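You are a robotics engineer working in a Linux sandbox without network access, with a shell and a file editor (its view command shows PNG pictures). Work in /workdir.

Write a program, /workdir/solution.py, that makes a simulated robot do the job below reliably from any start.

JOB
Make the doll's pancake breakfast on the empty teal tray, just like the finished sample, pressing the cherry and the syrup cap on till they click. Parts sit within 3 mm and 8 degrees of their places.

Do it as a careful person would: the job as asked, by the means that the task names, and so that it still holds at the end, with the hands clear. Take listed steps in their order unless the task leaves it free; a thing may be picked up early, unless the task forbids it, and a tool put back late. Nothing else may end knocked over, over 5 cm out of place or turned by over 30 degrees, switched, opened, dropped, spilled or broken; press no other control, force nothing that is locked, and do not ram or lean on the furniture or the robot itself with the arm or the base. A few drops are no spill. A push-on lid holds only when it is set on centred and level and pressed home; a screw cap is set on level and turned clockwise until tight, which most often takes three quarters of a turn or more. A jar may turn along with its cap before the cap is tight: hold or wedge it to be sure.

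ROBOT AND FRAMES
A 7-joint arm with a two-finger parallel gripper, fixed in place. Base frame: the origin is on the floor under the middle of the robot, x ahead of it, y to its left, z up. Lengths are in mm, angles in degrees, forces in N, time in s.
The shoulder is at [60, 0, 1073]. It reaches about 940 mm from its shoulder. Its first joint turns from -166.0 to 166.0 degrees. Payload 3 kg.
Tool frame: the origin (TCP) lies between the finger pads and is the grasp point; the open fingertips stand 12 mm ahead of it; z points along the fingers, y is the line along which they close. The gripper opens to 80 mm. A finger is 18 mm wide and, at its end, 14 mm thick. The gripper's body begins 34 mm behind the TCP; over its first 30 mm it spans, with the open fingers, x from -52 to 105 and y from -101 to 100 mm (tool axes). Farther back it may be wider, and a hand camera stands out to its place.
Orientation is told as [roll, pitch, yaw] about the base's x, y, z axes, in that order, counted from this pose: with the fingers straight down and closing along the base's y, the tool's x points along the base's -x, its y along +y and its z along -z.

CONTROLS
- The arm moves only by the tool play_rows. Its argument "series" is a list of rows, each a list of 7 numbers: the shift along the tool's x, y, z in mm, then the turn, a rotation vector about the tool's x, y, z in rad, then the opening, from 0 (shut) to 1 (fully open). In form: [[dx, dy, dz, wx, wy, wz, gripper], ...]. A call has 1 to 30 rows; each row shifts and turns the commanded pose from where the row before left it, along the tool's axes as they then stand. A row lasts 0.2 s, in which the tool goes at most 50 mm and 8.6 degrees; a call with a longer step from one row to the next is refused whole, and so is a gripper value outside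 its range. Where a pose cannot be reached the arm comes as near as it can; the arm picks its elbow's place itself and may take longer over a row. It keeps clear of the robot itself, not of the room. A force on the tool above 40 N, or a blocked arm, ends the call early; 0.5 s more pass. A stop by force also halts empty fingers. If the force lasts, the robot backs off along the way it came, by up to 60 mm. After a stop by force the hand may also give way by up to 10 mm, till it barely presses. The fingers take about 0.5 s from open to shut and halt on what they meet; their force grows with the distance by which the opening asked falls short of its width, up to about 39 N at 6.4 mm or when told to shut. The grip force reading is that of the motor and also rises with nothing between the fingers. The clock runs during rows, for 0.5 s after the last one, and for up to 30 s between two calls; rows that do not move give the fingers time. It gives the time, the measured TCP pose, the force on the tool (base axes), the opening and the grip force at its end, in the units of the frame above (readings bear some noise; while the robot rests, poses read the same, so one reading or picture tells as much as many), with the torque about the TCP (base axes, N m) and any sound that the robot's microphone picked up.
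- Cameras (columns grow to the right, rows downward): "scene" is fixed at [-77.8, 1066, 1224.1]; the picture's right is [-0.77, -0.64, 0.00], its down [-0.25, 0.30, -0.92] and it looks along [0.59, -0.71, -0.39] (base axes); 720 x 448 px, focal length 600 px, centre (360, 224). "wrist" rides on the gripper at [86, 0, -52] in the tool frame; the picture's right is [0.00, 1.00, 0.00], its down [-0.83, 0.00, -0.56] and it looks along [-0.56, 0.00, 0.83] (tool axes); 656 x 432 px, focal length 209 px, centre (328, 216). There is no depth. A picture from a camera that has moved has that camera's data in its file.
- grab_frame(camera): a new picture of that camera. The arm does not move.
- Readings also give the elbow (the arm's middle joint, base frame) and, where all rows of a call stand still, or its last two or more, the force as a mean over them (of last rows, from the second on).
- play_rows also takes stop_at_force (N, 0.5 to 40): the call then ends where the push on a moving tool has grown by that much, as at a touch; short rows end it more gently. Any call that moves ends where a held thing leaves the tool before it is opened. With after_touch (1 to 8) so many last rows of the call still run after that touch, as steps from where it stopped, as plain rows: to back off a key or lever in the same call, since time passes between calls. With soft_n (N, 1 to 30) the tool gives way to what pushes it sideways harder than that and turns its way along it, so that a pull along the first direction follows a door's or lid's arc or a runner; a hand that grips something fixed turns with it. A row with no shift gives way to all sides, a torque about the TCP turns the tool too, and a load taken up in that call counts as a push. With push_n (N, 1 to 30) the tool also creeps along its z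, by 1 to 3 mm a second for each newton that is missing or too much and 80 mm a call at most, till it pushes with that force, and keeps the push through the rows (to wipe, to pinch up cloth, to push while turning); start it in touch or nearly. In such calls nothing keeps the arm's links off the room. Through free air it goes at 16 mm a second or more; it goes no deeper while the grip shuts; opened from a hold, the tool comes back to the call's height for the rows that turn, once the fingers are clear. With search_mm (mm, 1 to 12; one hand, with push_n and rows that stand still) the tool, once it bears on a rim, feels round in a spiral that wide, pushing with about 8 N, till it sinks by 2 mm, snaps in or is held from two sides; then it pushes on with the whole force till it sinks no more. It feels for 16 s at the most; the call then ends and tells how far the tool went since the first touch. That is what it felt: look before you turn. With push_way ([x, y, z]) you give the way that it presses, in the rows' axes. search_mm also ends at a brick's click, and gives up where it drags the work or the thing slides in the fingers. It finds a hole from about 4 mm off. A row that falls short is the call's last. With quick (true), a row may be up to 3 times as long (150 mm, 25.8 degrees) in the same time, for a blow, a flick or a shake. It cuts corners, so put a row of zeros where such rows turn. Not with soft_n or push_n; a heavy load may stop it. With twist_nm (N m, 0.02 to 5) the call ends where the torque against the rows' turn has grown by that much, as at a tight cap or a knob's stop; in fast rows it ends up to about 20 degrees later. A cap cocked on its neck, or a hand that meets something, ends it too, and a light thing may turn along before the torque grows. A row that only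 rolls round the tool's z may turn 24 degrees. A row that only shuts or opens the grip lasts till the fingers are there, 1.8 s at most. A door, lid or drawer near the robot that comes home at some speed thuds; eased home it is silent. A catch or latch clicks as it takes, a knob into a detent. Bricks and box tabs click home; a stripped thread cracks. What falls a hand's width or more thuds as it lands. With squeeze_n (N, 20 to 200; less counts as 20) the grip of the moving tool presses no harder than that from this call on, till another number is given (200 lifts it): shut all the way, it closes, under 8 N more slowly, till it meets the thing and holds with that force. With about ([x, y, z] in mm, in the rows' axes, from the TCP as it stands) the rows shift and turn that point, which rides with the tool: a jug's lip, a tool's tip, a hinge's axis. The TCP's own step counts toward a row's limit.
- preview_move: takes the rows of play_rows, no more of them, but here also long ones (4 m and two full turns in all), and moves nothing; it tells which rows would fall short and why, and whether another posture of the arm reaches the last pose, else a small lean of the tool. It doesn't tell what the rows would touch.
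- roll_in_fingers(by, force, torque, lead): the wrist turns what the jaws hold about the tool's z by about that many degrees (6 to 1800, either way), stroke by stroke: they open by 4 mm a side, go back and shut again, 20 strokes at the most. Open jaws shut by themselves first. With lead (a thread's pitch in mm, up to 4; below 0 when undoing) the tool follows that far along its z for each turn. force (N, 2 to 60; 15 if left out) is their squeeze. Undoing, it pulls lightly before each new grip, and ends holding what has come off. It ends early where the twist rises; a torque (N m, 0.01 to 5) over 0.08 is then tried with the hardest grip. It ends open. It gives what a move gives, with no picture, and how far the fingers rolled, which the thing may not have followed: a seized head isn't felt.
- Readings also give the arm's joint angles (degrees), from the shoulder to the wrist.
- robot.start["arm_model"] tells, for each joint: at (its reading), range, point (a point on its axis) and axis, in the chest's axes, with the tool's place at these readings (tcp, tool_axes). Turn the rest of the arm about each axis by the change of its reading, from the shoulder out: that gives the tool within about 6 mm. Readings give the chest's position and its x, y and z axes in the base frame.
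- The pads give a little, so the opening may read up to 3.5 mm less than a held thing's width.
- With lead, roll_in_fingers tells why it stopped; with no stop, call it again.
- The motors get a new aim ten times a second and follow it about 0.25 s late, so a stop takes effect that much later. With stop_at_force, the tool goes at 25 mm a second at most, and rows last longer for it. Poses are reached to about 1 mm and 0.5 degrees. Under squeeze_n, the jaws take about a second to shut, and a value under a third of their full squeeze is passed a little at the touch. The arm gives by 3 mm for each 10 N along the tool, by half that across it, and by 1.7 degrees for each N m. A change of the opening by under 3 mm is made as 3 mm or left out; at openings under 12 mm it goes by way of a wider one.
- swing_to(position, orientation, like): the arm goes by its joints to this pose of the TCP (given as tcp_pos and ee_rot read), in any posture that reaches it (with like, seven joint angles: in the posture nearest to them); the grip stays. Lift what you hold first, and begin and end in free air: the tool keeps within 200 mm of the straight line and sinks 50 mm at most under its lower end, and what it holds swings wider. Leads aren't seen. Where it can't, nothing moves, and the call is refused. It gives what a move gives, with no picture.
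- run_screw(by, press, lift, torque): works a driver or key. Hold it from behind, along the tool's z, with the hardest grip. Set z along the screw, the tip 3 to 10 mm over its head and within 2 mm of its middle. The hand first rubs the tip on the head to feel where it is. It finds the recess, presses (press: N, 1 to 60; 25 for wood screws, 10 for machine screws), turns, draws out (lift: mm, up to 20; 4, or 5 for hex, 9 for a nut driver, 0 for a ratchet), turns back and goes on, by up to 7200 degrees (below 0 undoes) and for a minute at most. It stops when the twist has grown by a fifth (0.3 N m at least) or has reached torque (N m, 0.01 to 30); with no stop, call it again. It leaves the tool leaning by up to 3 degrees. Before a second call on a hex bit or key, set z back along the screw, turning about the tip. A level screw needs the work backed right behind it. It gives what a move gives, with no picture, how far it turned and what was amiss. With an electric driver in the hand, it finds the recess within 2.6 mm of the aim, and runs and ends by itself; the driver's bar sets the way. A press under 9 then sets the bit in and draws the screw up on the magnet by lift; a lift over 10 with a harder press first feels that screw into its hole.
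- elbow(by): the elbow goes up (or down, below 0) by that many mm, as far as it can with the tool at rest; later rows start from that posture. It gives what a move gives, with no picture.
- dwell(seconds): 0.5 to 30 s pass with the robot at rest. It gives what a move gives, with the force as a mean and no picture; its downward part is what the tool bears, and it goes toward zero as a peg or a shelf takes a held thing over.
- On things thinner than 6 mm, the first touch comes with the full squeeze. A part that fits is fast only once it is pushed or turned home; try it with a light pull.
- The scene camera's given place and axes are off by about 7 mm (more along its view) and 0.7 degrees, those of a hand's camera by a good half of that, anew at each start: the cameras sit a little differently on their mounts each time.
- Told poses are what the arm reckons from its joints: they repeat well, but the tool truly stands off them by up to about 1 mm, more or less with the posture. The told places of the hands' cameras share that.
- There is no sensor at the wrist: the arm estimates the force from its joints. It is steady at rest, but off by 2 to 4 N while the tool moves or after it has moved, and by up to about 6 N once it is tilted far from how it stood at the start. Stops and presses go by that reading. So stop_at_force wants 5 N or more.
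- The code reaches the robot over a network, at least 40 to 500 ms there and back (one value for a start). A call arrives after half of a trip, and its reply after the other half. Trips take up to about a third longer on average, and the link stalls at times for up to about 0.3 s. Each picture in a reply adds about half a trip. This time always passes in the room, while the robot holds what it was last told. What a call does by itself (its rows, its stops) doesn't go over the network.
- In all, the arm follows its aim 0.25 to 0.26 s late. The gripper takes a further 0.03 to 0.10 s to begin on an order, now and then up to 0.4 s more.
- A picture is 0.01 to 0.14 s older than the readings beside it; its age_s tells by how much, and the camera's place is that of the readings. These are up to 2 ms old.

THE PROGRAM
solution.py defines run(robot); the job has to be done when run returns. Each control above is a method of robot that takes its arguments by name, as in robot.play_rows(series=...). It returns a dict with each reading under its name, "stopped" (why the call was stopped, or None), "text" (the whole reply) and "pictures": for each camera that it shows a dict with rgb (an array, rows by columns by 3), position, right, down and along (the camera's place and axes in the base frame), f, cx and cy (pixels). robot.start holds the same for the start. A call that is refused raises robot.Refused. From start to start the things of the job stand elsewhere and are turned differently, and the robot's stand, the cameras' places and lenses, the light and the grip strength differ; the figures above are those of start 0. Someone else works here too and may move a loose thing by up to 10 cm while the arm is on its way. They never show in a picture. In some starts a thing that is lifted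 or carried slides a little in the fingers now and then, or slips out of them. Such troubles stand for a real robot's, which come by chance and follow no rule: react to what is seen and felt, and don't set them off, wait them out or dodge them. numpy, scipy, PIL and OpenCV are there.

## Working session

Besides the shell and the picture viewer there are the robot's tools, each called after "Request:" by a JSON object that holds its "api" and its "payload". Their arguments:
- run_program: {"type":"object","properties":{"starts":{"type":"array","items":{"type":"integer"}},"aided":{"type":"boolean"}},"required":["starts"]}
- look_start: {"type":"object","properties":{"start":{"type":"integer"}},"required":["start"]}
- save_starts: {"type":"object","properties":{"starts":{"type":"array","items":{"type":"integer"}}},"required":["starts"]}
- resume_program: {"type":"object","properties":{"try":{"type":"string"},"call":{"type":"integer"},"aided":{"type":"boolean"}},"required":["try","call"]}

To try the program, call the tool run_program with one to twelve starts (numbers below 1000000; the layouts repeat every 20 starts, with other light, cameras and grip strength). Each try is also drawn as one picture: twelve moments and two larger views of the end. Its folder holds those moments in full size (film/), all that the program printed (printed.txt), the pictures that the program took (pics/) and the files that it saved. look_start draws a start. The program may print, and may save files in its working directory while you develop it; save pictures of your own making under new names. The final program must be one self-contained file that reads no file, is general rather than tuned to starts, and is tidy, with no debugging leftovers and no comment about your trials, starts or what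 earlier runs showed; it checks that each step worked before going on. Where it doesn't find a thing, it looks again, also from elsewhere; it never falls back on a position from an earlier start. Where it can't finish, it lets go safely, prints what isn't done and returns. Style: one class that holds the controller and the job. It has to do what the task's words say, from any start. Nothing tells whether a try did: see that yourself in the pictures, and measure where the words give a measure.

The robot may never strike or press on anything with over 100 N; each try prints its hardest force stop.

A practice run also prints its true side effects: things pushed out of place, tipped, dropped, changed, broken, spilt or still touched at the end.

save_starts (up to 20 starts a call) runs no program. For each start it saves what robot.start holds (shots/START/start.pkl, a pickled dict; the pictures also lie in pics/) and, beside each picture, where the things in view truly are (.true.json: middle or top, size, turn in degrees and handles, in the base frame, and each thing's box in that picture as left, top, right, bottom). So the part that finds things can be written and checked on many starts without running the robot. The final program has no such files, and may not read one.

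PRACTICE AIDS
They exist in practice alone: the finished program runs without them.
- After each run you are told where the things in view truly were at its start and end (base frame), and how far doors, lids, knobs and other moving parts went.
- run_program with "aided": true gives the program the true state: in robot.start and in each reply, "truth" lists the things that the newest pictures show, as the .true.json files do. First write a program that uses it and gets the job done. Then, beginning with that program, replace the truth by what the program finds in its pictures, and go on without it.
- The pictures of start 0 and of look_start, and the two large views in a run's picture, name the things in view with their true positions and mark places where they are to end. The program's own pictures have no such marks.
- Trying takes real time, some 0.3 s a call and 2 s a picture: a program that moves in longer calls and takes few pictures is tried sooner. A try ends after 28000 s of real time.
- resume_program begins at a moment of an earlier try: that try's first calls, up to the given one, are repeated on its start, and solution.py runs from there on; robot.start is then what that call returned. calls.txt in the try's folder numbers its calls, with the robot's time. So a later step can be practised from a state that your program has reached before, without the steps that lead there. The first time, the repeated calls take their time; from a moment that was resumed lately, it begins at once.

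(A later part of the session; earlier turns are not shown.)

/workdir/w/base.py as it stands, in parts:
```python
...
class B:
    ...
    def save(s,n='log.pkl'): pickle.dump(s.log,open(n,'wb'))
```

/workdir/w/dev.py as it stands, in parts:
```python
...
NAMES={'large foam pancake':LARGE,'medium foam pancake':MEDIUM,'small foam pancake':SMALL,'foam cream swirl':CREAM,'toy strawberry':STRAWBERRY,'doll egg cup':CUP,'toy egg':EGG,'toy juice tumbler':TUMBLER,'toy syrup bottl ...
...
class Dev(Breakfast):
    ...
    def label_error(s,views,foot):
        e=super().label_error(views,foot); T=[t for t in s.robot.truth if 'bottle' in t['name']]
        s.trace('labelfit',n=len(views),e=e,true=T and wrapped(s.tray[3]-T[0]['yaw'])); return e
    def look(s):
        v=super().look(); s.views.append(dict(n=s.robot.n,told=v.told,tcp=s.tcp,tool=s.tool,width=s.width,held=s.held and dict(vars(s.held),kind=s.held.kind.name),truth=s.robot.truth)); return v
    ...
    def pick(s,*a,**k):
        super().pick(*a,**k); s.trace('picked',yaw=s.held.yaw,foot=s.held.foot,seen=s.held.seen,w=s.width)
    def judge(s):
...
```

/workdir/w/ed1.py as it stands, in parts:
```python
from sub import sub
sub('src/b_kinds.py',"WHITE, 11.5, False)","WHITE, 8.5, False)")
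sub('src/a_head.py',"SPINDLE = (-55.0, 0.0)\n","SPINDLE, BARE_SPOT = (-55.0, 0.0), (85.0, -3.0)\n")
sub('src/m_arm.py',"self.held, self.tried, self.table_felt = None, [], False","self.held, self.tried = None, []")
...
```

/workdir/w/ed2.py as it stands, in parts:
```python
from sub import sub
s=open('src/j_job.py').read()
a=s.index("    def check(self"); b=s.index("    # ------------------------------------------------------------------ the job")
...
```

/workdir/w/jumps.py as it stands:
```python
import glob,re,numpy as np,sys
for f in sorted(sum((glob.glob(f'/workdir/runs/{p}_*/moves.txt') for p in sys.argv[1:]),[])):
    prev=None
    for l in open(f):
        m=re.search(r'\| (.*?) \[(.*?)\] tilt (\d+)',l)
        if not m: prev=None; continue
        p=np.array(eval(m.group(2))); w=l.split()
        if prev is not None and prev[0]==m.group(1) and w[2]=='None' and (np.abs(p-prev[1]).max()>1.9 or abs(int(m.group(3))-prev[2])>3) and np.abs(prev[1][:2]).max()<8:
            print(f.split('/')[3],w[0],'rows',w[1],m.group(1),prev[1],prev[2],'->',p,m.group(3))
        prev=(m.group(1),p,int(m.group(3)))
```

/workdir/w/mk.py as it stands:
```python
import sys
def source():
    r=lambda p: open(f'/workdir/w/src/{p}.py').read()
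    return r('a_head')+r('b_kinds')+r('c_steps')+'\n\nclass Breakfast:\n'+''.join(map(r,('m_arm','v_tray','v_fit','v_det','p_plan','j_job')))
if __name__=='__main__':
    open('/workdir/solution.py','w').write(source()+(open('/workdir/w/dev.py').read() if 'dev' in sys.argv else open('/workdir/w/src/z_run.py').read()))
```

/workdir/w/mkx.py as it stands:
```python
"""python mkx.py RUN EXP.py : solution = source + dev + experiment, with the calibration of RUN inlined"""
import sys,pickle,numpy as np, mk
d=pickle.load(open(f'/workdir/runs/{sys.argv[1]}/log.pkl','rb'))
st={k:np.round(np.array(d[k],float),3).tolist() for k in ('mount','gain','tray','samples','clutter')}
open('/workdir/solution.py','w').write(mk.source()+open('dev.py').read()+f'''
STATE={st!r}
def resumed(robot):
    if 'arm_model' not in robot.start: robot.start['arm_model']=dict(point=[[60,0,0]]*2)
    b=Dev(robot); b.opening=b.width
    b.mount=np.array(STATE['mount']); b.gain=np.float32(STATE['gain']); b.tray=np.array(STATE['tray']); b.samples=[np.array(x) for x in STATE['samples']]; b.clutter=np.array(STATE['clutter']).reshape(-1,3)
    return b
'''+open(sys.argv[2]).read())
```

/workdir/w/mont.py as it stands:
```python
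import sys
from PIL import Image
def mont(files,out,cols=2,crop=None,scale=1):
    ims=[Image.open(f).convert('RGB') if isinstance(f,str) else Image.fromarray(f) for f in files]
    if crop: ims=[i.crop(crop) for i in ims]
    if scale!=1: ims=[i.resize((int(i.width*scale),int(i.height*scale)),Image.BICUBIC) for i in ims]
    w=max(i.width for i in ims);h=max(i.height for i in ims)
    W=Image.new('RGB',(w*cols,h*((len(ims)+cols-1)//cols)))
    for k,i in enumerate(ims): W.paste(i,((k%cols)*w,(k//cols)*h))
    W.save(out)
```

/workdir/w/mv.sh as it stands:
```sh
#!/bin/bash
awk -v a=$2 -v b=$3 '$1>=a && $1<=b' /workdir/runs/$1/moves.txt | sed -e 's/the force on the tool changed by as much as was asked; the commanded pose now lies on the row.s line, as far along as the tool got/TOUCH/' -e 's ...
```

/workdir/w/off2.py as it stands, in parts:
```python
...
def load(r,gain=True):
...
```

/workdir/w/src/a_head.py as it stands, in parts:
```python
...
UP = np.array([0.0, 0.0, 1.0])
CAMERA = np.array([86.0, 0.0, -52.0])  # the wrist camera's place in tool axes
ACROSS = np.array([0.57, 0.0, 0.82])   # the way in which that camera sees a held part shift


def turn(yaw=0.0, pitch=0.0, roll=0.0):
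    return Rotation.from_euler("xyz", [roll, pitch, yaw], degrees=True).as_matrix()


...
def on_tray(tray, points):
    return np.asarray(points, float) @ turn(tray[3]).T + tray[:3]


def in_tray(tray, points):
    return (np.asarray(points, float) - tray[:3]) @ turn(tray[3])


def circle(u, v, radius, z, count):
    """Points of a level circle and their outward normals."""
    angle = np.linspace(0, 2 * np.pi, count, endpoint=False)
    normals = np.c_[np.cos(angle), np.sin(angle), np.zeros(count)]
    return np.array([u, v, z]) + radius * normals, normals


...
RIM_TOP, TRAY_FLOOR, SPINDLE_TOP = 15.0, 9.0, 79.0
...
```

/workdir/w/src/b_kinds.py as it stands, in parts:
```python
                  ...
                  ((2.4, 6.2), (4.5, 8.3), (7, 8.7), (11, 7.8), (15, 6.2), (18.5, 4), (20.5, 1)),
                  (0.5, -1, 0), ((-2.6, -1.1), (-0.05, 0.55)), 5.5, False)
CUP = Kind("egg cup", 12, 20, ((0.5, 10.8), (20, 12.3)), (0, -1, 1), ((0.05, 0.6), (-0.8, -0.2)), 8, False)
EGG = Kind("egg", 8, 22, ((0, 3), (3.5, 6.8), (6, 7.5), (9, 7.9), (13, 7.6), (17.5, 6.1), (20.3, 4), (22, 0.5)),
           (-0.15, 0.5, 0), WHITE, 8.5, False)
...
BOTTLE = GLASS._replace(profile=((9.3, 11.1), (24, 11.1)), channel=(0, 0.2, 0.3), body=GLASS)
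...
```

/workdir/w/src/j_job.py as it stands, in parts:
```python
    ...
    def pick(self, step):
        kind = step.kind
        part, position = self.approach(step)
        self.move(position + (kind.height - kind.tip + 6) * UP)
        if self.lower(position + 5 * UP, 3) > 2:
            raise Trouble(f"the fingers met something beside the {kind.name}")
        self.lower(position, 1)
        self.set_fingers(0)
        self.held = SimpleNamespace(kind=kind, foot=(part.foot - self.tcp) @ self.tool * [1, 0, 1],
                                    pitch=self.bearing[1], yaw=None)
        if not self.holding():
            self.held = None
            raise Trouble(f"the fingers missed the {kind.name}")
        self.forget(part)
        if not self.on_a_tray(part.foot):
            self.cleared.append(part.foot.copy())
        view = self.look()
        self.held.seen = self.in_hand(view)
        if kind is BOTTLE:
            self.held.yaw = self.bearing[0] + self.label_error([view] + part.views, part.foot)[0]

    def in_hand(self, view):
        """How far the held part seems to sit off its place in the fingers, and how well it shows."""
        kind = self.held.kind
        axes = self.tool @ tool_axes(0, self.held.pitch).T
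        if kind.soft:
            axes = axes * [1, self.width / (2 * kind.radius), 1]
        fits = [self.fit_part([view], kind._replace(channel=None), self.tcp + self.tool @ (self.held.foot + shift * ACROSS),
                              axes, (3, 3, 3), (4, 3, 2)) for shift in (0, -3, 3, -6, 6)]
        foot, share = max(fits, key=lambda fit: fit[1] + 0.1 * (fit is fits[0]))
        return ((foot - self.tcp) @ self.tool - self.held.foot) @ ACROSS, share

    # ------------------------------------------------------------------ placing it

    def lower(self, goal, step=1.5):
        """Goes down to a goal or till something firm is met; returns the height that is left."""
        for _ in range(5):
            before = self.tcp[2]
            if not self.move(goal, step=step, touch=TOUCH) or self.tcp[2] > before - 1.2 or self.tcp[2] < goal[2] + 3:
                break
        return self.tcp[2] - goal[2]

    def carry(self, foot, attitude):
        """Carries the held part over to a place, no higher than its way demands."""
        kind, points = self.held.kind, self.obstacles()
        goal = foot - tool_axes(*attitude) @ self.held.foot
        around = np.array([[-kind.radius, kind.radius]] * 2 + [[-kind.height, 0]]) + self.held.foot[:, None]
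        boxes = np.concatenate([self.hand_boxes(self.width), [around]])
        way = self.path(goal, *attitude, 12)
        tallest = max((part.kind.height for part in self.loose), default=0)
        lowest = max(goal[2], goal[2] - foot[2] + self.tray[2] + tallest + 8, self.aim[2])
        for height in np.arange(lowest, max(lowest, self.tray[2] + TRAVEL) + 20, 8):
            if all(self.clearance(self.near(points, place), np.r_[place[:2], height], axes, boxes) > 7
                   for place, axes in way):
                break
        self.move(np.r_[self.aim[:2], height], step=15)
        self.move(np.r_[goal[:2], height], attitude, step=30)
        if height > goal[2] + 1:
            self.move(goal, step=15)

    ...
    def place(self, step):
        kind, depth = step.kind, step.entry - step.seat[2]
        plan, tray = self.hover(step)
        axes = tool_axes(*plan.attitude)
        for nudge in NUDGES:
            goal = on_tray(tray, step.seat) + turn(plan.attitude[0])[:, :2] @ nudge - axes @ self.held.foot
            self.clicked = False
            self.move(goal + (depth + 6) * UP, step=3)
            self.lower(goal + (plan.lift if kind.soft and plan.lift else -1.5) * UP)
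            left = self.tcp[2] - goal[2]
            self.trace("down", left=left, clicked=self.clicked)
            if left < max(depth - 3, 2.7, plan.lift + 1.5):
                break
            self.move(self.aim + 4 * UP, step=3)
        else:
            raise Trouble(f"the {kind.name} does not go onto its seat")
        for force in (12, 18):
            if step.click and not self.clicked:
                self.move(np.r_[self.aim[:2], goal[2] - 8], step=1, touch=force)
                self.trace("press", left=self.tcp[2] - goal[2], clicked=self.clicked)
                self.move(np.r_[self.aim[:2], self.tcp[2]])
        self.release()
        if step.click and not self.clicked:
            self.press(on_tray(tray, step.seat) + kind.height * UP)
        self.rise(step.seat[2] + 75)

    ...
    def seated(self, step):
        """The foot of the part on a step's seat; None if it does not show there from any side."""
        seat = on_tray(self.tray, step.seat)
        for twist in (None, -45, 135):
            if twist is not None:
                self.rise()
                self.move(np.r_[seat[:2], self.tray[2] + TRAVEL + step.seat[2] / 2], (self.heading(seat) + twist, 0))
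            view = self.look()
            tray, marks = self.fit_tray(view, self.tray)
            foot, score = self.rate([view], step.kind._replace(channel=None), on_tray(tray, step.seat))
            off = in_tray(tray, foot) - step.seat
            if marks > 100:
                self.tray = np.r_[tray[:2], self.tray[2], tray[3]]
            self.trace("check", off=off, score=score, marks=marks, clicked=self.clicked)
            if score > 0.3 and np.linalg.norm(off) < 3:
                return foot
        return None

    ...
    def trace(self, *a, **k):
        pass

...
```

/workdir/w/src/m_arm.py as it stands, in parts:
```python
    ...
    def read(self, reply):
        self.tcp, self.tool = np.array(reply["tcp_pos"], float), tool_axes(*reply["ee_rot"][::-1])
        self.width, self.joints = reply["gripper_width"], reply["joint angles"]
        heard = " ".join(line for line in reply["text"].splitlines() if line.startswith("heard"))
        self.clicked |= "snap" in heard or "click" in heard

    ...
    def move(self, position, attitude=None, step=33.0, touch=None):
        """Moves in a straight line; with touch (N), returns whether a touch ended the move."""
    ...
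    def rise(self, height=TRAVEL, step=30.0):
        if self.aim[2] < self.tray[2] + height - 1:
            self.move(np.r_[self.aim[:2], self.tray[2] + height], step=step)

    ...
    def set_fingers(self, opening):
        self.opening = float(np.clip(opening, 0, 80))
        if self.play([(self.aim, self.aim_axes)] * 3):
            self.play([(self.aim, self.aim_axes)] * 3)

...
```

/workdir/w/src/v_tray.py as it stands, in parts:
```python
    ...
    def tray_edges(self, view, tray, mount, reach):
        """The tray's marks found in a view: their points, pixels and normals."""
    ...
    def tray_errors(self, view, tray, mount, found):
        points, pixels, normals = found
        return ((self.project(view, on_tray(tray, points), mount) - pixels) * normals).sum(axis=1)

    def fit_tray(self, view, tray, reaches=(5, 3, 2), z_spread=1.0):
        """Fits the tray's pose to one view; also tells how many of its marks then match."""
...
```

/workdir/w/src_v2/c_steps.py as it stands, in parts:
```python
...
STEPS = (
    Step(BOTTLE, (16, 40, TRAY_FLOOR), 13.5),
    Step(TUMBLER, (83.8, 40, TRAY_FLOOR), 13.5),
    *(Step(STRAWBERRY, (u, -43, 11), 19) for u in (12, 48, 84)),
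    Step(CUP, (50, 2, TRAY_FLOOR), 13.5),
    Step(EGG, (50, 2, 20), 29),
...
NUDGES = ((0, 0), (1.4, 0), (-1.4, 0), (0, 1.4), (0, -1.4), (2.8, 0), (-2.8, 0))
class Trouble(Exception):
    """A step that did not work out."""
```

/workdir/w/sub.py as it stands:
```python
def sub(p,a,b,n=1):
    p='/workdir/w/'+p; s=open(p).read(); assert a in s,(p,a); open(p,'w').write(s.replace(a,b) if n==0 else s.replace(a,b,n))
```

```bash
cd /workdir/w; cat > lefts.py <<'EOF'
import glob,re,collections,numpy as np,sys
S=collections.defaultdict(list); L=collections.defaultdict(list)
for f in sum((glob.glob(f'/workdir/runs/{p}_*/trace.txt') for p in sys.argv[1:]),[]):
    for l in open(f):
        m=re.search(r'hover step=(.*?) plan.*slide=(\S+)',l)
        if m: k=m.group(1); S[k].append([]); L[k].append(float(m.group(2)))
        m=re.search(r'down left=(\S+)',l)
        if m: S[k][-1].append(round(float(m.group(1)),1))
for k,v in S.items():
    one=np.array([x[0] for x in v if len(x)==1])
    print(f'{k:15s}',np.percentile(one,[0,10,50,90,100]).round(1),[x for x in v if len(x)>1],'slide',np.percentile(L[k],[0,50,100]).round(1))
EOF
python lefts.py 023; python lefts.py 021 | grep -E "cup|bottle|tumbler|straw|egg"
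cat > u14.py <<'EOF'
from off2 import *
b,V,d=load('023_start2210'); v=V(47); print(v.meta['n'],v.meta['held']['kind'])
tray,marks=b.fit_tray(v,b.tray); print(tray-b.tray,marks)
im=np.uint8(np.clip(v.rgb,0,255)); im=cv2.resize(im,None,fx=2,fy=2,interpolation=cv2.INTER_CUBIC)
f=b.tray_edges(v,tray,b.mount,3); e=b.tray_errors(v,tray,b.mount,f)
for p,x in zip(f[1],e): cv2.circle(im,tuple(np.int32((p+.5)*2).tolist()),2,(0,255,0) if abs(x)<.7 else (255,0,0),-1)
Image.fromarray(im).save('a.png')
EOF
python u14.py
```

```text
syrup bottle    [-0.4 -0.3  0.   0.2  0.4] [[2.8, 4.2, 0.3]] slide [-0.5 -0.   0.6]
tumbler         [-0.4  0.   0.4  0.6  0.8] [] slide [-0.6 -0.   1.3]
strawberry      [-0.7 -0.6 -0.1  0.4  0.6] [] slide [-0.4  0.3  2.7]
egg cup         [-0.6 -0.3  0.2  1.6  2.4] [[3.4, 4.1, 1.5], [3.0, 3.6, 2.4], [3.9, 5.5, 1.5], [2.9, -0.1]] slide [-0.4  0.1  0.4]
egg             [0.4 1.1 1.5 5.  5.9] [] slide [-0.3  0.3  0.8]
large pancake   [11.4 15.6 53.2 61.1 61.6] [[56.7, 57.7, 57.9, 57.8, 57.3, 14.6], [66.0, 63.5, 66.2, 66.0, 66.1, 49.2]] slide [-0.8 -0.2  4.2]
medium pancake  [-0.8  2.4 32.  42.6 45.6] [] slide [-0.6 -0.3  0.6]
small pancake   [-0.4  1.1 20.1 30.  30.9] [] slide [-1.  -0.3  0.6]
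cream           [ 1.2  2.9  9.4 13.2 14. ] [] slide [-0.9 -0.2  7.4]
cherry          [0.2 0.6 1.2 1.5 1.7] [] slide [-1.  -0.2  0.6]
syrup cap       [1.5 2.2 2.4 2.7 2.9] [] slide [-0.3  0.4  0.8]
syrup bottle    [-0.5 -0.3 -0.1  0.5  0.7] [] slide [-0.4 -0.   0.3]
tumbler         [0.  0.1 0.6 0.7 0.8] [] slide [-0.4  0.2  1.6]
strawberry      [-0.6 -0.2  1.2  1.6  1.8] [] slide [-0.4  0.3  1.7]
egg cup         [-0.7 -0.4 -0.   0.2  0.3] [[2.8, 4.3, 1.3], [3.4, 4.2, 2.2]] slide [-0.3  0.1  0.5]
egg             [-0.7 -0.6  0.   0.6  0.7] [] slide [-0.2  0.1  0.8]
162 egg cup
[-1.08  1.44 -0.57 -0.19] 73
```

View /workdir/w/a.png

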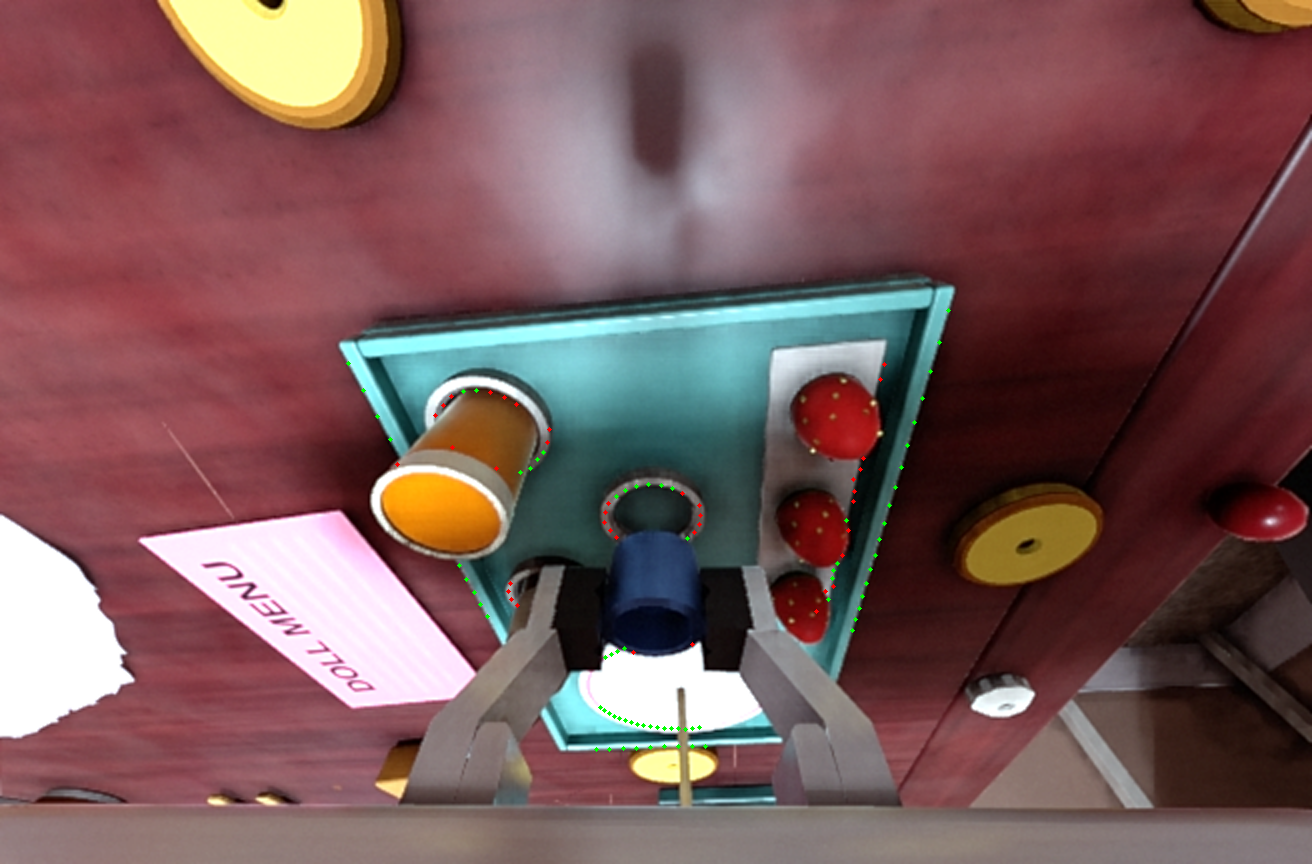

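```bash
cd /workdir/w; cat > u15.py <<'EOF'
from off2 import *
import re,collections,sys
from multiprocessing import Pool
def one(r):
    b,V,d=load(r); T=open(f'../runs/{r}/trace.txt').read().splitlines(); out=[]
    vs=[V(i) for i in range(len(d['views'])) if d['views'][i]['n']<=19][-6:]
    ts=np.array([b.fit_tray(v,b.tray,z_spread=.1)[0] for v in vs]); t0=np.median(ts,axis=0); k=None
    for l in T:
        m=re.match(r'\[\d+ p(\d+) t\d+\] (hover|check)',l)
        if not m: continue
        if m.group(2)=='hover': k=re.search('step=(.*?) plan',l).group(1)
        if 'pancake' in k or k in('cream','cherry','syrup cap'): continue
        v=V(int(m.group(1))-1); a=np.degrees(np.arctan2(-v.meta['tool'][1,0],-v.meta['tool'][0,0]))
        row=[]
        for zs in (1,.2):
            t,marks=b.fit_tray(v,t0,z_spread=zs); row+=[*in_tray(t0,on_tray(t,[50,0,0]))[:2]-[50,0],marks]
        out.append(((m.group(2),k,int(round((a-t0[3])/45)*45%360)),row))
    return out
if __name__=='__main__':
    S=collections.defaultdict(list)
    for o in Pool(6).map(one,[x.split('/')[-1] for x in glob.glob('../runs/023_*')]):
        for k,v in o: S[k].append(v)
    np.set_printoptions(precision=1)
    for k in sorted(S):
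        v=np.array(S[k]); print(k,len(v),v.mean(0),v.std(0)[[0,1,3,4]])
EOF
nproc; python u15.py
```

```text
2
('check', 'egg', 0) 11 [  0.1   0.  122.1   0.1   0.  122.5] [0.2 0.2 0.2 0.2]
('check', 'egg', 45) 2 [ -0.1  -0.2 185.5  -0.1  -0.3 185. ] [0.1 0.1 0.1 0.1]
('check', 'egg', 225) 2 [  0.1  -0.3 176.    0.1  -0.3 175.5] [0. 0. 0. 0.]
('check', 'egg cup', 0) 1 [ -0.1  -0.1 136.   -0.1  -0.1 136. ] [0. 0. 0. 0.]
('check', 'egg cup', 90) 4 [ -0.1  -0.1 154.2  -0.1  -0.1 154.8] [0.1 0.4 0.1 0.4]
('check', 'egg cup', 180) 4 [ -0.7  -0.  119.5  -0.7  -0.  119.5] [0.1 0.2 0.1 0.2]
('check', 'egg cup', 270) 3 [ -0.3   0.1 146.7  -0.3   0.1 147.7] [0.1 0.5 0.1 0.4]
('check', 'strawberry', 0) 24 [  0.   -0.  109.8   0.   -0.  110.2] [0.5 0.2 0.5 0.2]
('check', 'strawberry', 270) 12 [ -0.1  -0.3 168.2  -0.1  -0.3 168.5] [0.2 0.1 0.2 0.1]
('check', 'syrup bottle', 45) 1 [  0.3  -0.1 159.    0.3  -0.1 158. ] [0. 0. 0. 0.]
('check', 'syrup bottle', 90) 6 [ -0.2   0.2 209.3  -0.2   0.2 209.5] [0.1 0.1 0.1 0.1]
('check', 'syrup bottle', 270) 6 [ -0.2   0.9 141.2  -0.2   0.9 141.5] [0.2 0.5 0.2 0.5]
('check', 'tumbler', 0) 2 [ -0.6  -0.1 171.   -0.6  -0.1 171. ] [0.  0.2 0.  0.2]
('check', 'tumbler', 45) 10 [ 0.1 -0.1 81.5  0.1 -0.1 81.4] [0.2 0.4 0.2 0.4]
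('hover', 'egg', 0) 11 [ 0.2  0.1 94.7  0.2  0.1 95.5] [0.2 0.3 0.2 0.3]
('hover', 'egg cup', 0) 1 [-0.1  0.1 91.  -0.1  0.1 90. ] [0. 0. 0. 0.]
('hover', 'egg cup', 90) 4 [ -0.2   0.1 108.2  -0.2   0.1 106.5] [0.1 0.7 0.1 0.6]
('hover', 'egg cup', 180) 4 [-1.6  0.1 70.  -1.5  0.1 70.5] [0.2 0.1 0.2 0.1]
('hover', 'egg cup', 270) 3 [ -0.3   1.  106.7  -0.3   0.9 106.3] [0.1 0.2 0.1 0.2]
('hover', 'strawberry', 0) 24 [ 0.3 -0.1 80.6  0.3 -0.1 79.5] [0.4 0.3 0.4 0.2]
('hover', 'strawberry', 270) 12 [ -0.1  -0.6 122.9  -0.1  -0.6 123.5] [0.2 0.4 0.2 0.4]
('hover', 'syrup bottle', 45) 1 [  0.3   0.1 119.    0.3   0.1 119. ] [0. 0. 0. 0.]
('hover', 'syrup bottle', 90) 6 [ -0.2   0.4 150.2  -0.2   0.4 150.5] [0.1 0.1 0.1 0.1]
('hover', 'syrup bottle', 270) 6 [-0.2 -0.7 91.5 -0.2 -0.6 92. ] [0.2 0.5 0.2 0.5]
('hover', 'tumbler', 0) 2 [ -0.5  -0.  129.5  -0.6  -0.  131. ] [0.1 0.1 0.1 0.1]
('hover', 'tumbler', 45) 10 [ 0.7 -0.  69.1  0.5 -0.  68.4] [0.2 0.4 0.5 0.3]
```

```bash
cd /workdir/w; cat > ed3.py <<'EOF'
from sub import sub
s=open('src/j_job.py').read()
a=s.index("    def in_hand(self"); b=s.index("    # ------------------------------------------------------------------ placing it")
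s=s[:a]+s[b:]
open('src/j_job.py','w').write(s)
sub('src/j_job.py','''        view = self.look()
        self.held.seen = self.in_hand(view)
        if kind is BOTTLE:
            self.held.yaw = self.bearing[0] + self.label_error([view] + part.views, part.foot)[0]
''','''        if kind is BOTTLE:
            self.held.yaw = self.bearing[0] + self.label_error([self.look()] + part.views, part.foot)[0]
''')
sub('src/j_job.py','''            view = self.look()
            tray, marks = self.fit_tray(view, self.tray)
            shift, share = self.in_hand(view)
            self.trace("hover", step=step, plan=plan, tray=tray, marks=marks, seen=(shift, share), slide=shift - self.held.seen[0])
            if min(share, self.held.seen[1]) > 0.55 and abs(shift - self.held.seen[0]) > 2 and len(self.tried) < 3:
                raise Trouble(f"the {step.kind.name} slid in the fingers")
            if marks > 40 and np.linalg.norm(tray[:2] - self.tray[:2]) < 4:
                return plan, tray
''','''            tray, marks = self.fit_tray(self.look(), self.tray)
            self.trace("hover", step=step, plan=plan, tray=tray, marks=marks, slide=0)
            if marks > 40 and np.linalg.norm(tray[:2] - self.tray[:2]) < (4 if marks > 100 else 2.5):
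                return plan, self.tray + np.clip((marks - 80) / 60, 0, 1) * (tray - self.tray) * [1, 1, 0, 1]
''')
sub('src/j_job.py','''            if marks > 100:
                self.tray''','''            if marks > 100 and np.linalg.norm(tray[:2] - self.tray[:2]) > 1.5:
                self.tray''')
sub('src/j_job.py',"axes, boxes) > 7\n","axes, boxes) > 9\n")
sub('src/j_job.py',"tallest + 8,","tallest + 10,")
sub('src/j_job.py','''        for nudge in NUDGES:
''','''        ringed = step.seat[2] == TRAY_FLOOR  # a part that bears on a ring's wall cants in the fingers
        for nudge in NUDGES[len(self.tried) // 2:][:1] if ringed else NUDGES:
''')
sub('src/j_job.py',"(depth + 6) * UP, step=3)","(depth + 8) * UP, step=3)")
sub('src/j_job.py',"            if left < max(depth - 3, 2.7, plan.lift + 1.5):","            if self.clicked or left < max(depth - 3, plan.lift + 1.5):")
sub('src/a_head.py',"ACROSS = np.array([0.57, 0.0, 0.82])   # the way in which that camera sees a held part shift\n","")
sub('dev.py',"seen=s.held.seen,","")
EOF
python ed3.py; cat > x2.py <<'EOF'
def run(robot):
    b=resumed(robot)
    egg=EGG._replace(tip=3.5); NAMES['toy egg']=egg
    b.placed=list(STEPS[:6]); b.loose=[SimpleNamespace(kind=egg,foot=np.array([715.2,123.6,759.6]),score=.9,views=[])]
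    b.note=lambda *a: None
    step=STEPS[6]._replace(kind=egg)
    try:
        b.pick(step); b.place(step)
    except Trouble as t: print(t)
    b.look(); print([t for t in b.robot.truth if 'egg' in t['name']])
EOF
python mkx.py 023_start2063 x2.py; sed -n 203,208p ../runs/023_start2063/calls.txt | cut -c1-120
```

```text
203 431.0 s play_rows
204 432.6 s play_rows
205 433.9 s play_rows
206 434.2 s grab_frame
207 435.8 s play_rows
208 439.3 s play_rows
```

Request:
{"api": "resume_program", "payload": {"try": "023_start2063", "call": 206, "aided": true}}

```text
start 2063: the program ran to its end; ended at 511 s after 44 calls; force stops 0; side effects: bf egg is still touched; picture: runs/024_start2063/film.png
truly, at the start (base frame, mm): doll breakfast tray middle [419.0, 478.0, 799.0], turned -46.0 degrees; large foam pancake middle [285.0, 582.0, 764.0], turned -32.0 degrees; large foam pancake middle [423.0, 299.0, 764.0], turned -25.0 degrees; medium foam pancake middle [578.0, 301.0, 764.0], turned 26.0 degrees; medium foam pancake middle [267.0, 406.0, 764.0], turned 121.0 degrees; small foam pancake middle [701.0, 285.0, 764.0], turned 53.0 degrees; small foam pancake middle [506.0, 323.0, 764.0], turned -132.0 degrees; foam cream swirl middle [351.0, 321.0, 765.0], turned -43.0 degrees; toy strawberry middle [198.0, 461.0, 770.0], turned -90.0 degrees; toy strawberry middle [350.0, 623.0, 770.0], turned -168.0 degrees; toy strawberry middle [556.0, 370.0, 770.0], turned 124.0 degrees; doll egg cup middle [568.0, 145.0, 770.0], turned 90.0 degrees; toy egg middle [716.0, 124.0, 771.0], turned -124.0 degrees; toy juice tumbler middle [493.0, 231.0, 776.0], turned 53.0 degrees; toy syrup bottle middle [645.0, 262.0, 781.0], turned -19.0 degrees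; toy cherry middle [335.0, 413.0, 768.0], turned -26.0 degrees
truly, at the end (base frame, mm): doll breakfast tray middle [419.0, 478.0, 799.0], turned -46.0 degrees; large foam pancake middle [285.0, 582.0, 764.0], turned -32.0 degrees; large foam pancake middle [423.0, 299.0, 764.0], turned -25.0 degrees; medium foam pancake middle [578.0, 301.0, 764.0], turned 26.0 degrees; medium foam pancake middle [267.0, 406.0, 764.0], turned 121.0 degrees; small foam pancake middle [701.0, 285.0, 764.0], turned 53.0 degrees; small foam pancake middle [506.0, 323.0, 764.0], turned -132.0 degrees; foam cream swirl middle [351.0, 321.0, 765.0], turned -43.0 degrees; toy strawberry middle [421.0, 414.0, 781.0], turned 109.0 degrees; toy strawberry middle [447.0, 387.0, 781.0], turned 60.0 degrees; toy strawberry middle [396.0, 439.0, 781.0], turned -90.0 degrees; doll egg cup middle [456.0, 444.0, 779.0], turned 161.0 degrees; toy egg middle [454.0, 444.0, 795.0], turned 158.0 degrees; toy juice tumbler middle [506.0, 444.0, 785.0], turned -34.0 degrees; toy syrup bottle middle [459.0, 494.0, 790.0], turned -48.0 degrees; toy cherry middle [335.0, 413.0, 768.0], turned -26.0 degrees
the egg does not go onto its seat
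[{'name': 'doll egg cup', 'centre': [456.0, 444.0, 779.0], 'size': [24.0, 24.0, 20.0], 'yaw': 161.0, 'tilt': 0, 'foot_top_z': [769.0, 789.0]}, {'name': 'toy egg', 'centre': [454.0, 444.0, 795.0], 'size': [16.0, 16.0, 22.0], 'yaw': 158.0, 'tilt': 27, 'foot_top_z': [781.0, 808.0]}]
```

```bash
cd /workdir/w; ./mv.sh 024_start2063 9 26 200
```

```text
9 6 6.0 448.8 [716.2,124.2,775.0] [0.0,0.0,55.7] [-0.3,0.8,1.8] 26.0 0.1 q -9.7 
10 3 450.4 [716.3,124.3,774.0] [0.0,0.0,55.7] [-0.4,0.5,1.8] 14.5 20.6 q -9.7 
11 5 452.4 [716.0,123.9,824.5] [0.0,0.0,55.8] [-0.4,-0.7,2.2] 14.5 21.7 q -10.4 | egg [0.7,-0.5,3.5] tilt 3 yaw -124.0
12 29 458.9 [454.8,442.6,824.2] [0.0,0.0,-36.3] [-1.1,0.1,0.7] 13.5 20.8 q -23.5 | egg [0.1,0.4,11.2] tilt 18 yaw 154.0
13 2 460.1 [455.4,442.5,816.6] [0.0,0.0,-36.9] [-1.0,-1.3,1.1] 13.5 20.9 q -23.1 | egg [0.6,0.2,10.6] tilt 18 yaw 154.0
15 3 461.9 [455.6,442.4,810.4] [0.0,0.0,-36.8] [-1.0,-3.0,0.4] 13.5 21.5 q -22.6 | egg [0.0,0.7,10.4] tilt 18 yaw 154.0
16 14 6.0 464.6 [456.0,443.6,802.3] [0.0,0.0,-36.8] [-0.5,-0.9,1.6] 13.5 20.8 q -22.0 stopped in row 10: TOUCH | egg [0.2,0.3,11.3] tilt 18 yaw 154.0
17 8 6.0 466.1 [455.9,442.9,802.2] [0.0,0.0,-36.8] [-1.2,-0.5,1.9] 13.5 21.0 q -22.0 stopped in row 4: TOUCH | egg [-0.0,0.1,11.2] tilt 18 yaw 154.0
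18 3 467.5 [455.7,442.7,805.4] [0.0,0.0,-36.8] [-0.2,-0.1,2.4] 13.5 21.2 q -22.2 | egg [-0.1,0.4,10.4] tilt 18 yaw 154.0
19 3 468.8 [456.9,441.8,810.4] [0.0,0.0,-36.8] [-1.5,-0.9,-0.2] 13.5 21.1 q -22.5 | egg [0.0,0.2,10.4] tilt 18 yaw 154.0
20 14 6.0 471.5 [456.0,442.3,802.2] [0.0,0.0,-36.8] [-1.0,-1.0,2.2] 13.5 20.9 q -21.9 stopped in row 9: TOUCH | egg [0.4,0.6,11.2] tilt 18 yaw 154.0
21 8 6.0 473.0 [456.2,442.4,802.2] [0.0,0.0,-36.8] [-1.0,-1.0,2.5] 13.5 21.3 q -21.8 stopped in row 4: TOUCH | egg [0.5,0.4,11.2] tilt 17 yaw 154.0
22 3 474.4 [456.6,441.6,805.7] [0.0,0.0,-36.8] [-0.2,0.3,0.4] 13.5 21.1 q -22.0 | egg [-0.1,0.6,10.7] tilt 17 yaw 154.0
23 3 475.8 [454.4,442.8,810.2] [0.0,0.0,-36.4] [-0.1,-1.1,1.8] 13.5 21.2 q -22.2 | egg [-0.4,0.5,11.2] tilt 17 yaw 155.0
24 14 6.0 478.5 [455.1,443.3,802.2] [0.0,0.0,-36.4] [0.5,0.6,2.4] 13.5 21.3 q -21.6 stopped in row 10: TOUCH | egg [0.5,0.5,11.2] tilt 17 yaw 155.0
25 8 6.0 480.1 [455.2,443.7,802.2] [0.0,0.0,-36.9] [0.5,0.4,3.0] 13.5 21.0 q -21.6 stopped in row 4: TOUCH | egg [0.3,0.1,11.2] tilt 17 yaw 154.0
26 3 481.4 [454.8,442.9,805.7] [0.0,0.0,-36.9] [0.5,-0.4,1.5] 13.5 21.1 q -21.8 | egg [-0.1,0.2,10.7] tilt 17 yaw 154.0
```

```bash
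cd /workdir/w; grep -n "egg" ../runs/023_start2084/trace.txt | cut -c1-150; cat > x3.py <<'EOF'
def run(robot):
    b=resumed(robot); b.placed=list(STEPS[:7]); step=STEPS[6]; seat=on_tray(b.tray,step.seat); yaw=b.tray[3]
    def tell(tag):
        b.rise(95); b.look(); t=[t for t in b.robot.truth if t['name']=='toy egg'][0]
        print(tag,in_tray(b.tray,t['centre']).round(1)-[50,2,0],t['tilt'],end=' | ')
    def grip(y,shift=(0,0),tip=10.5):
        b.opening=28; p=seat+np.r_[turn(y)[:2,:2]@shift,tip+12]
        b.move(np.r_[p[:2],b.aim[2]],(y,0)); b.move(p+20*UP); b.lower(p); b.set_fingers(0); return p
    for lean,yy in((22,0),(-22,0),(22,0),(-22,0)):
        p=grip(yaw+yy); c=seat+9*UP
        b.move(p+4*UP,step=2)
        b.move(c+4*UP+turn(yaw+yy,lean)@(13.5*UP),(yaw+yy,lean),step=3)
        b.move(b.aim-2*UP,step=1,touch=5)
        b.set_fingers(24); b.move(b.aim+25*UP,step=8); b.move(b.aim+10*UP,(yaw,0)); tell(f'lean{lean}')
        y=yaw+90
        grip(y); b.set_fingers(24); b.move(b.aim+25*UP,step=8); tell('fix'); print()
EOF
python mkx.py 023_start2084 x3.py
```

```text
3:[40 p18 t76] survey cpu=24.85 n=16 samples=([-339.5,17.5,0.4]) clutter=55 loose=((cream,0.99,[-91,-169]),(large pa,0.98,[-160,44]),(small pa,0.98,[2
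38:[148 p44 t292] grasp kind=egg cup at=[650.4,258.0,759.8] score=0.83 room=44.45 att=(68.60,0)
39:[155 p46 t304] near foot=[650.3,258.1,759.9] kind=egg cup scores=(0.88,1.00)
41:[164 p48 t320] hover step=egg cup plan={cost=-9.87 room=3.74 lift=0.00 attitude=(28.46,0)} tray=[-0.4,0.5,0.1,-0.1] marks=108 seen=(-0.17,0.94) sli
44:[171 p49 t330] grasp kind=egg at=[682.7,182.4,759.7] score=0.96 room=50.00 att=(61.32,0)
45:[177 p51 t340] near foot=[682.5,182.4,759.8] kind=egg scores=(1.00,1.00)
47:[185 p53 t356] hover step=egg plan={cost=-7.88 room=2.78 lift=3.00 attitude=(-31.48,0)} tray=[0.4,-0.4,-0.2,0.1] marks=95 seen=(0.04,0.90) slide=0.
110:[380 p100 t678] judge kind=egg cup off=[-0.5,-0.6,0.0] tilt=0 yaw=-172.00
111:[380 p100 t678] judge kind=egg off=[0.2,0.1,0.0] tilt=0 yaw=-14.00
```

```bash
cd /workdir/w; sed -n 47,51p ../runs/023_start2084/trace.txt | cut -c1-100
```

```text
[185 p53 t356] hover step=egg plan={cost=-7.88 room=2.78 lift=3.00 attitude=(-31.48,0)} tray=[0.4,-0
[187 p53 t361] down left=1.08 clicked=False
[191 p54 t366] check off=[0.2,0.7,-0.0] score=0.79 marks=126 clicked=False
[191 p54 t366] grasp kind=large pancake at=[299.8,583.5,759.8] score=0.98 room=15.12 att=(92.66,0)
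[198 p56 t378] near foot=[299.6,583.6,759.8] kind=large pancake scores=(1.00,1.00)
```

Request:
{"api": "resume_program", "payload": {"try": "023_start2084", "call": 192, "aided": true}}

```text
start 2084: the program crashed; ended at 417 s after 26 calls; force stops 0; side effects: bf tray is still touched; bf egg is still touched; picture: runs/025_start2084/film.png
truly, at the start (base frame, mm): doll breakfast tray middle [382.0, 439.0, 799.0], turned -45.0 degrees; large foam pancake middle [300.0, 583.0, 764.0], turned -30.0 degrees; large foam pancake middle [619.0, 46.0, 764.0], turned 35.0 degrees; medium foam pancake middle [377.0, 229.0, 764.0], turned 138.0 degrees; medium foam pancake middle [213.0, 505.0, 764.0], turned 54.0 degrees; small foam pancake middle [517.0, 331.0, 764.0], turned -69.0 degrees; small foam pancake middle [446.0, 172.0, 764.0], turned 36.0 degrees; foam cream swirl middle [198.0, 384.0, 765.0], turned -79.0 degrees; toy strawberry middle [453.0, 271.0, 770.0], turned -35.0 degrees; toy strawberry middle [273.0, 309.0, 770.0], turned 145.0 degrees; toy strawberry middle [253.0, 409.0, 770.0], turned 52.0 degrees; doll egg cup middle [650.0, 258.0, 770.0], turned -177.0 degrees; toy egg middle [683.0, 182.0, 771.0], turned 34.0 degrees; toy juice tumbler middle [547.0, 203.0, 776.0], turned 3.0 degrees; toy syrup bottle middle [678.0, 92.0, 781.0], turned -76.0 degrees; toy cherry middle [145.0, 482.0, 768.0], turned -87.0 degrees
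truly, at the end (base frame, mm): doll breakfast tray middle [382.0, 439.0, 799.0], turned -45.0 degrees; large foam pancake middle [300.0, 583.0, 764.0], turned -30.0 degrees; large foam pancake middle [619.0, 46.0, 764.0], turned 35.0 degrees; medium foam pancake middle [377.0, 229.0, 764.0], turned 138.0 degrees; medium foam pancake middle [213.0, 505.0, 764.0], turned 54.0 degrees; small foam pancake middle [517.0, 331.0, 764.0], turned -69.0 degrees; small foam pancake middle [446.0, 172.0, 764.0], turned 36.0 degrees; foam cream swirl middle [198.0, 384.0, 765.0], turned -79.0 degrees; toy strawberry middle [360.0, 400.0, 781.0], turned 114.0 degrees; toy strawberry middle [385.0, 375.0, 781.0], turned -2.0 degrees; toy strawberry middle [411.0, 349.0, 781.0], turned -103.0 degrees; doll egg cup middle [418.0, 405.0, 779.0], turned 143.0 degrees; toy egg middle [423.0, 404.0, 808.0], turned -59.0 degrees; toy juice tumbler middle [470.0, 407.0, 785.0], turned -80.0 degrees; toy syrup bottle middle [422.0, 456.0, 790.0], turned -43.0 degrees; toy cherry middle [145.0, 482.0, 768.0], turned -87.0 degrees
lean22 [ 1.5 -0.2 31.4] 22 | fix [ 0.1 -0.2 31.4] 15 | 
Traceback (most recent call last):
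  File "solution.py", line 1125, in run
    b.move(c+4*UP+turn(yaw+yy,lean)@(13.5*UP),(yaw+yy,lean),step=3)
    ~~~~~~^^^^^^^^^^^^^^^^^^^^^^^^^^^^^^^^^^^^^^^^^^^^^^^^^^^^^^^^^
  File "solution.py", line 233, in move
    raise Trouble("the arm met something")
<run_path>.Trouble: the arm met something
```

```bash
cd /workdir/w; python - <<'EOF'
from sub import sub
sub('src/b_kinds.py',"(-0.05, 0.55)), 5.5, False)","(-0.05, 0.55)), 3, False)")
EOF
python mk.py dev; python jumps.py 015 011 007 016 018 019 020 | grep -v -E "tumbler|bottle" | awk '{print}' | cut -c1-120 | head -30
```

```text
011_start12 125 rows 23 strawberry [ 1.4 -0.4  6.6] 0 -> [-0.6 -0.2  7.1] 0
011_start5 95 rows 23 strawberry [-1.7  0.9  7.4] 0 -> [-0.8 -1.3  6.9] 0
011_start5 116 rows 23 strawberry [-1.7  1.   8.3] 0 -> [0.9 0.4 7.8] 0
011_start5 137 rows 22 strawberry [-1.5  0.3  7.8] 0 -> [ 1.  -0.7  7.8] 0
011_start5 159 rows 30 egg cup [-5.  -0.6 12.2] 0 -> [-2.4  0.9 12.1] 0
011_start5 201 rows 19 large pancake [0.6 0.5 7.8] 1 -> [-1.4  0.7  8.4] 1
015_start15 123 rows 22 strawberry [ 0.9 -0.8  6.1] 2 -> [0.4 1.1 6.3] 1
015_start15 145 rows 27 strawberry [-0.  -0.9  7. ] 0 -> [-1.   1.2  7.2] 0
015_start15 166 rows 22 strawberry [-0.1 -1.6  7.4] 0 -> [-1.5  0.5  6.7] 0
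```

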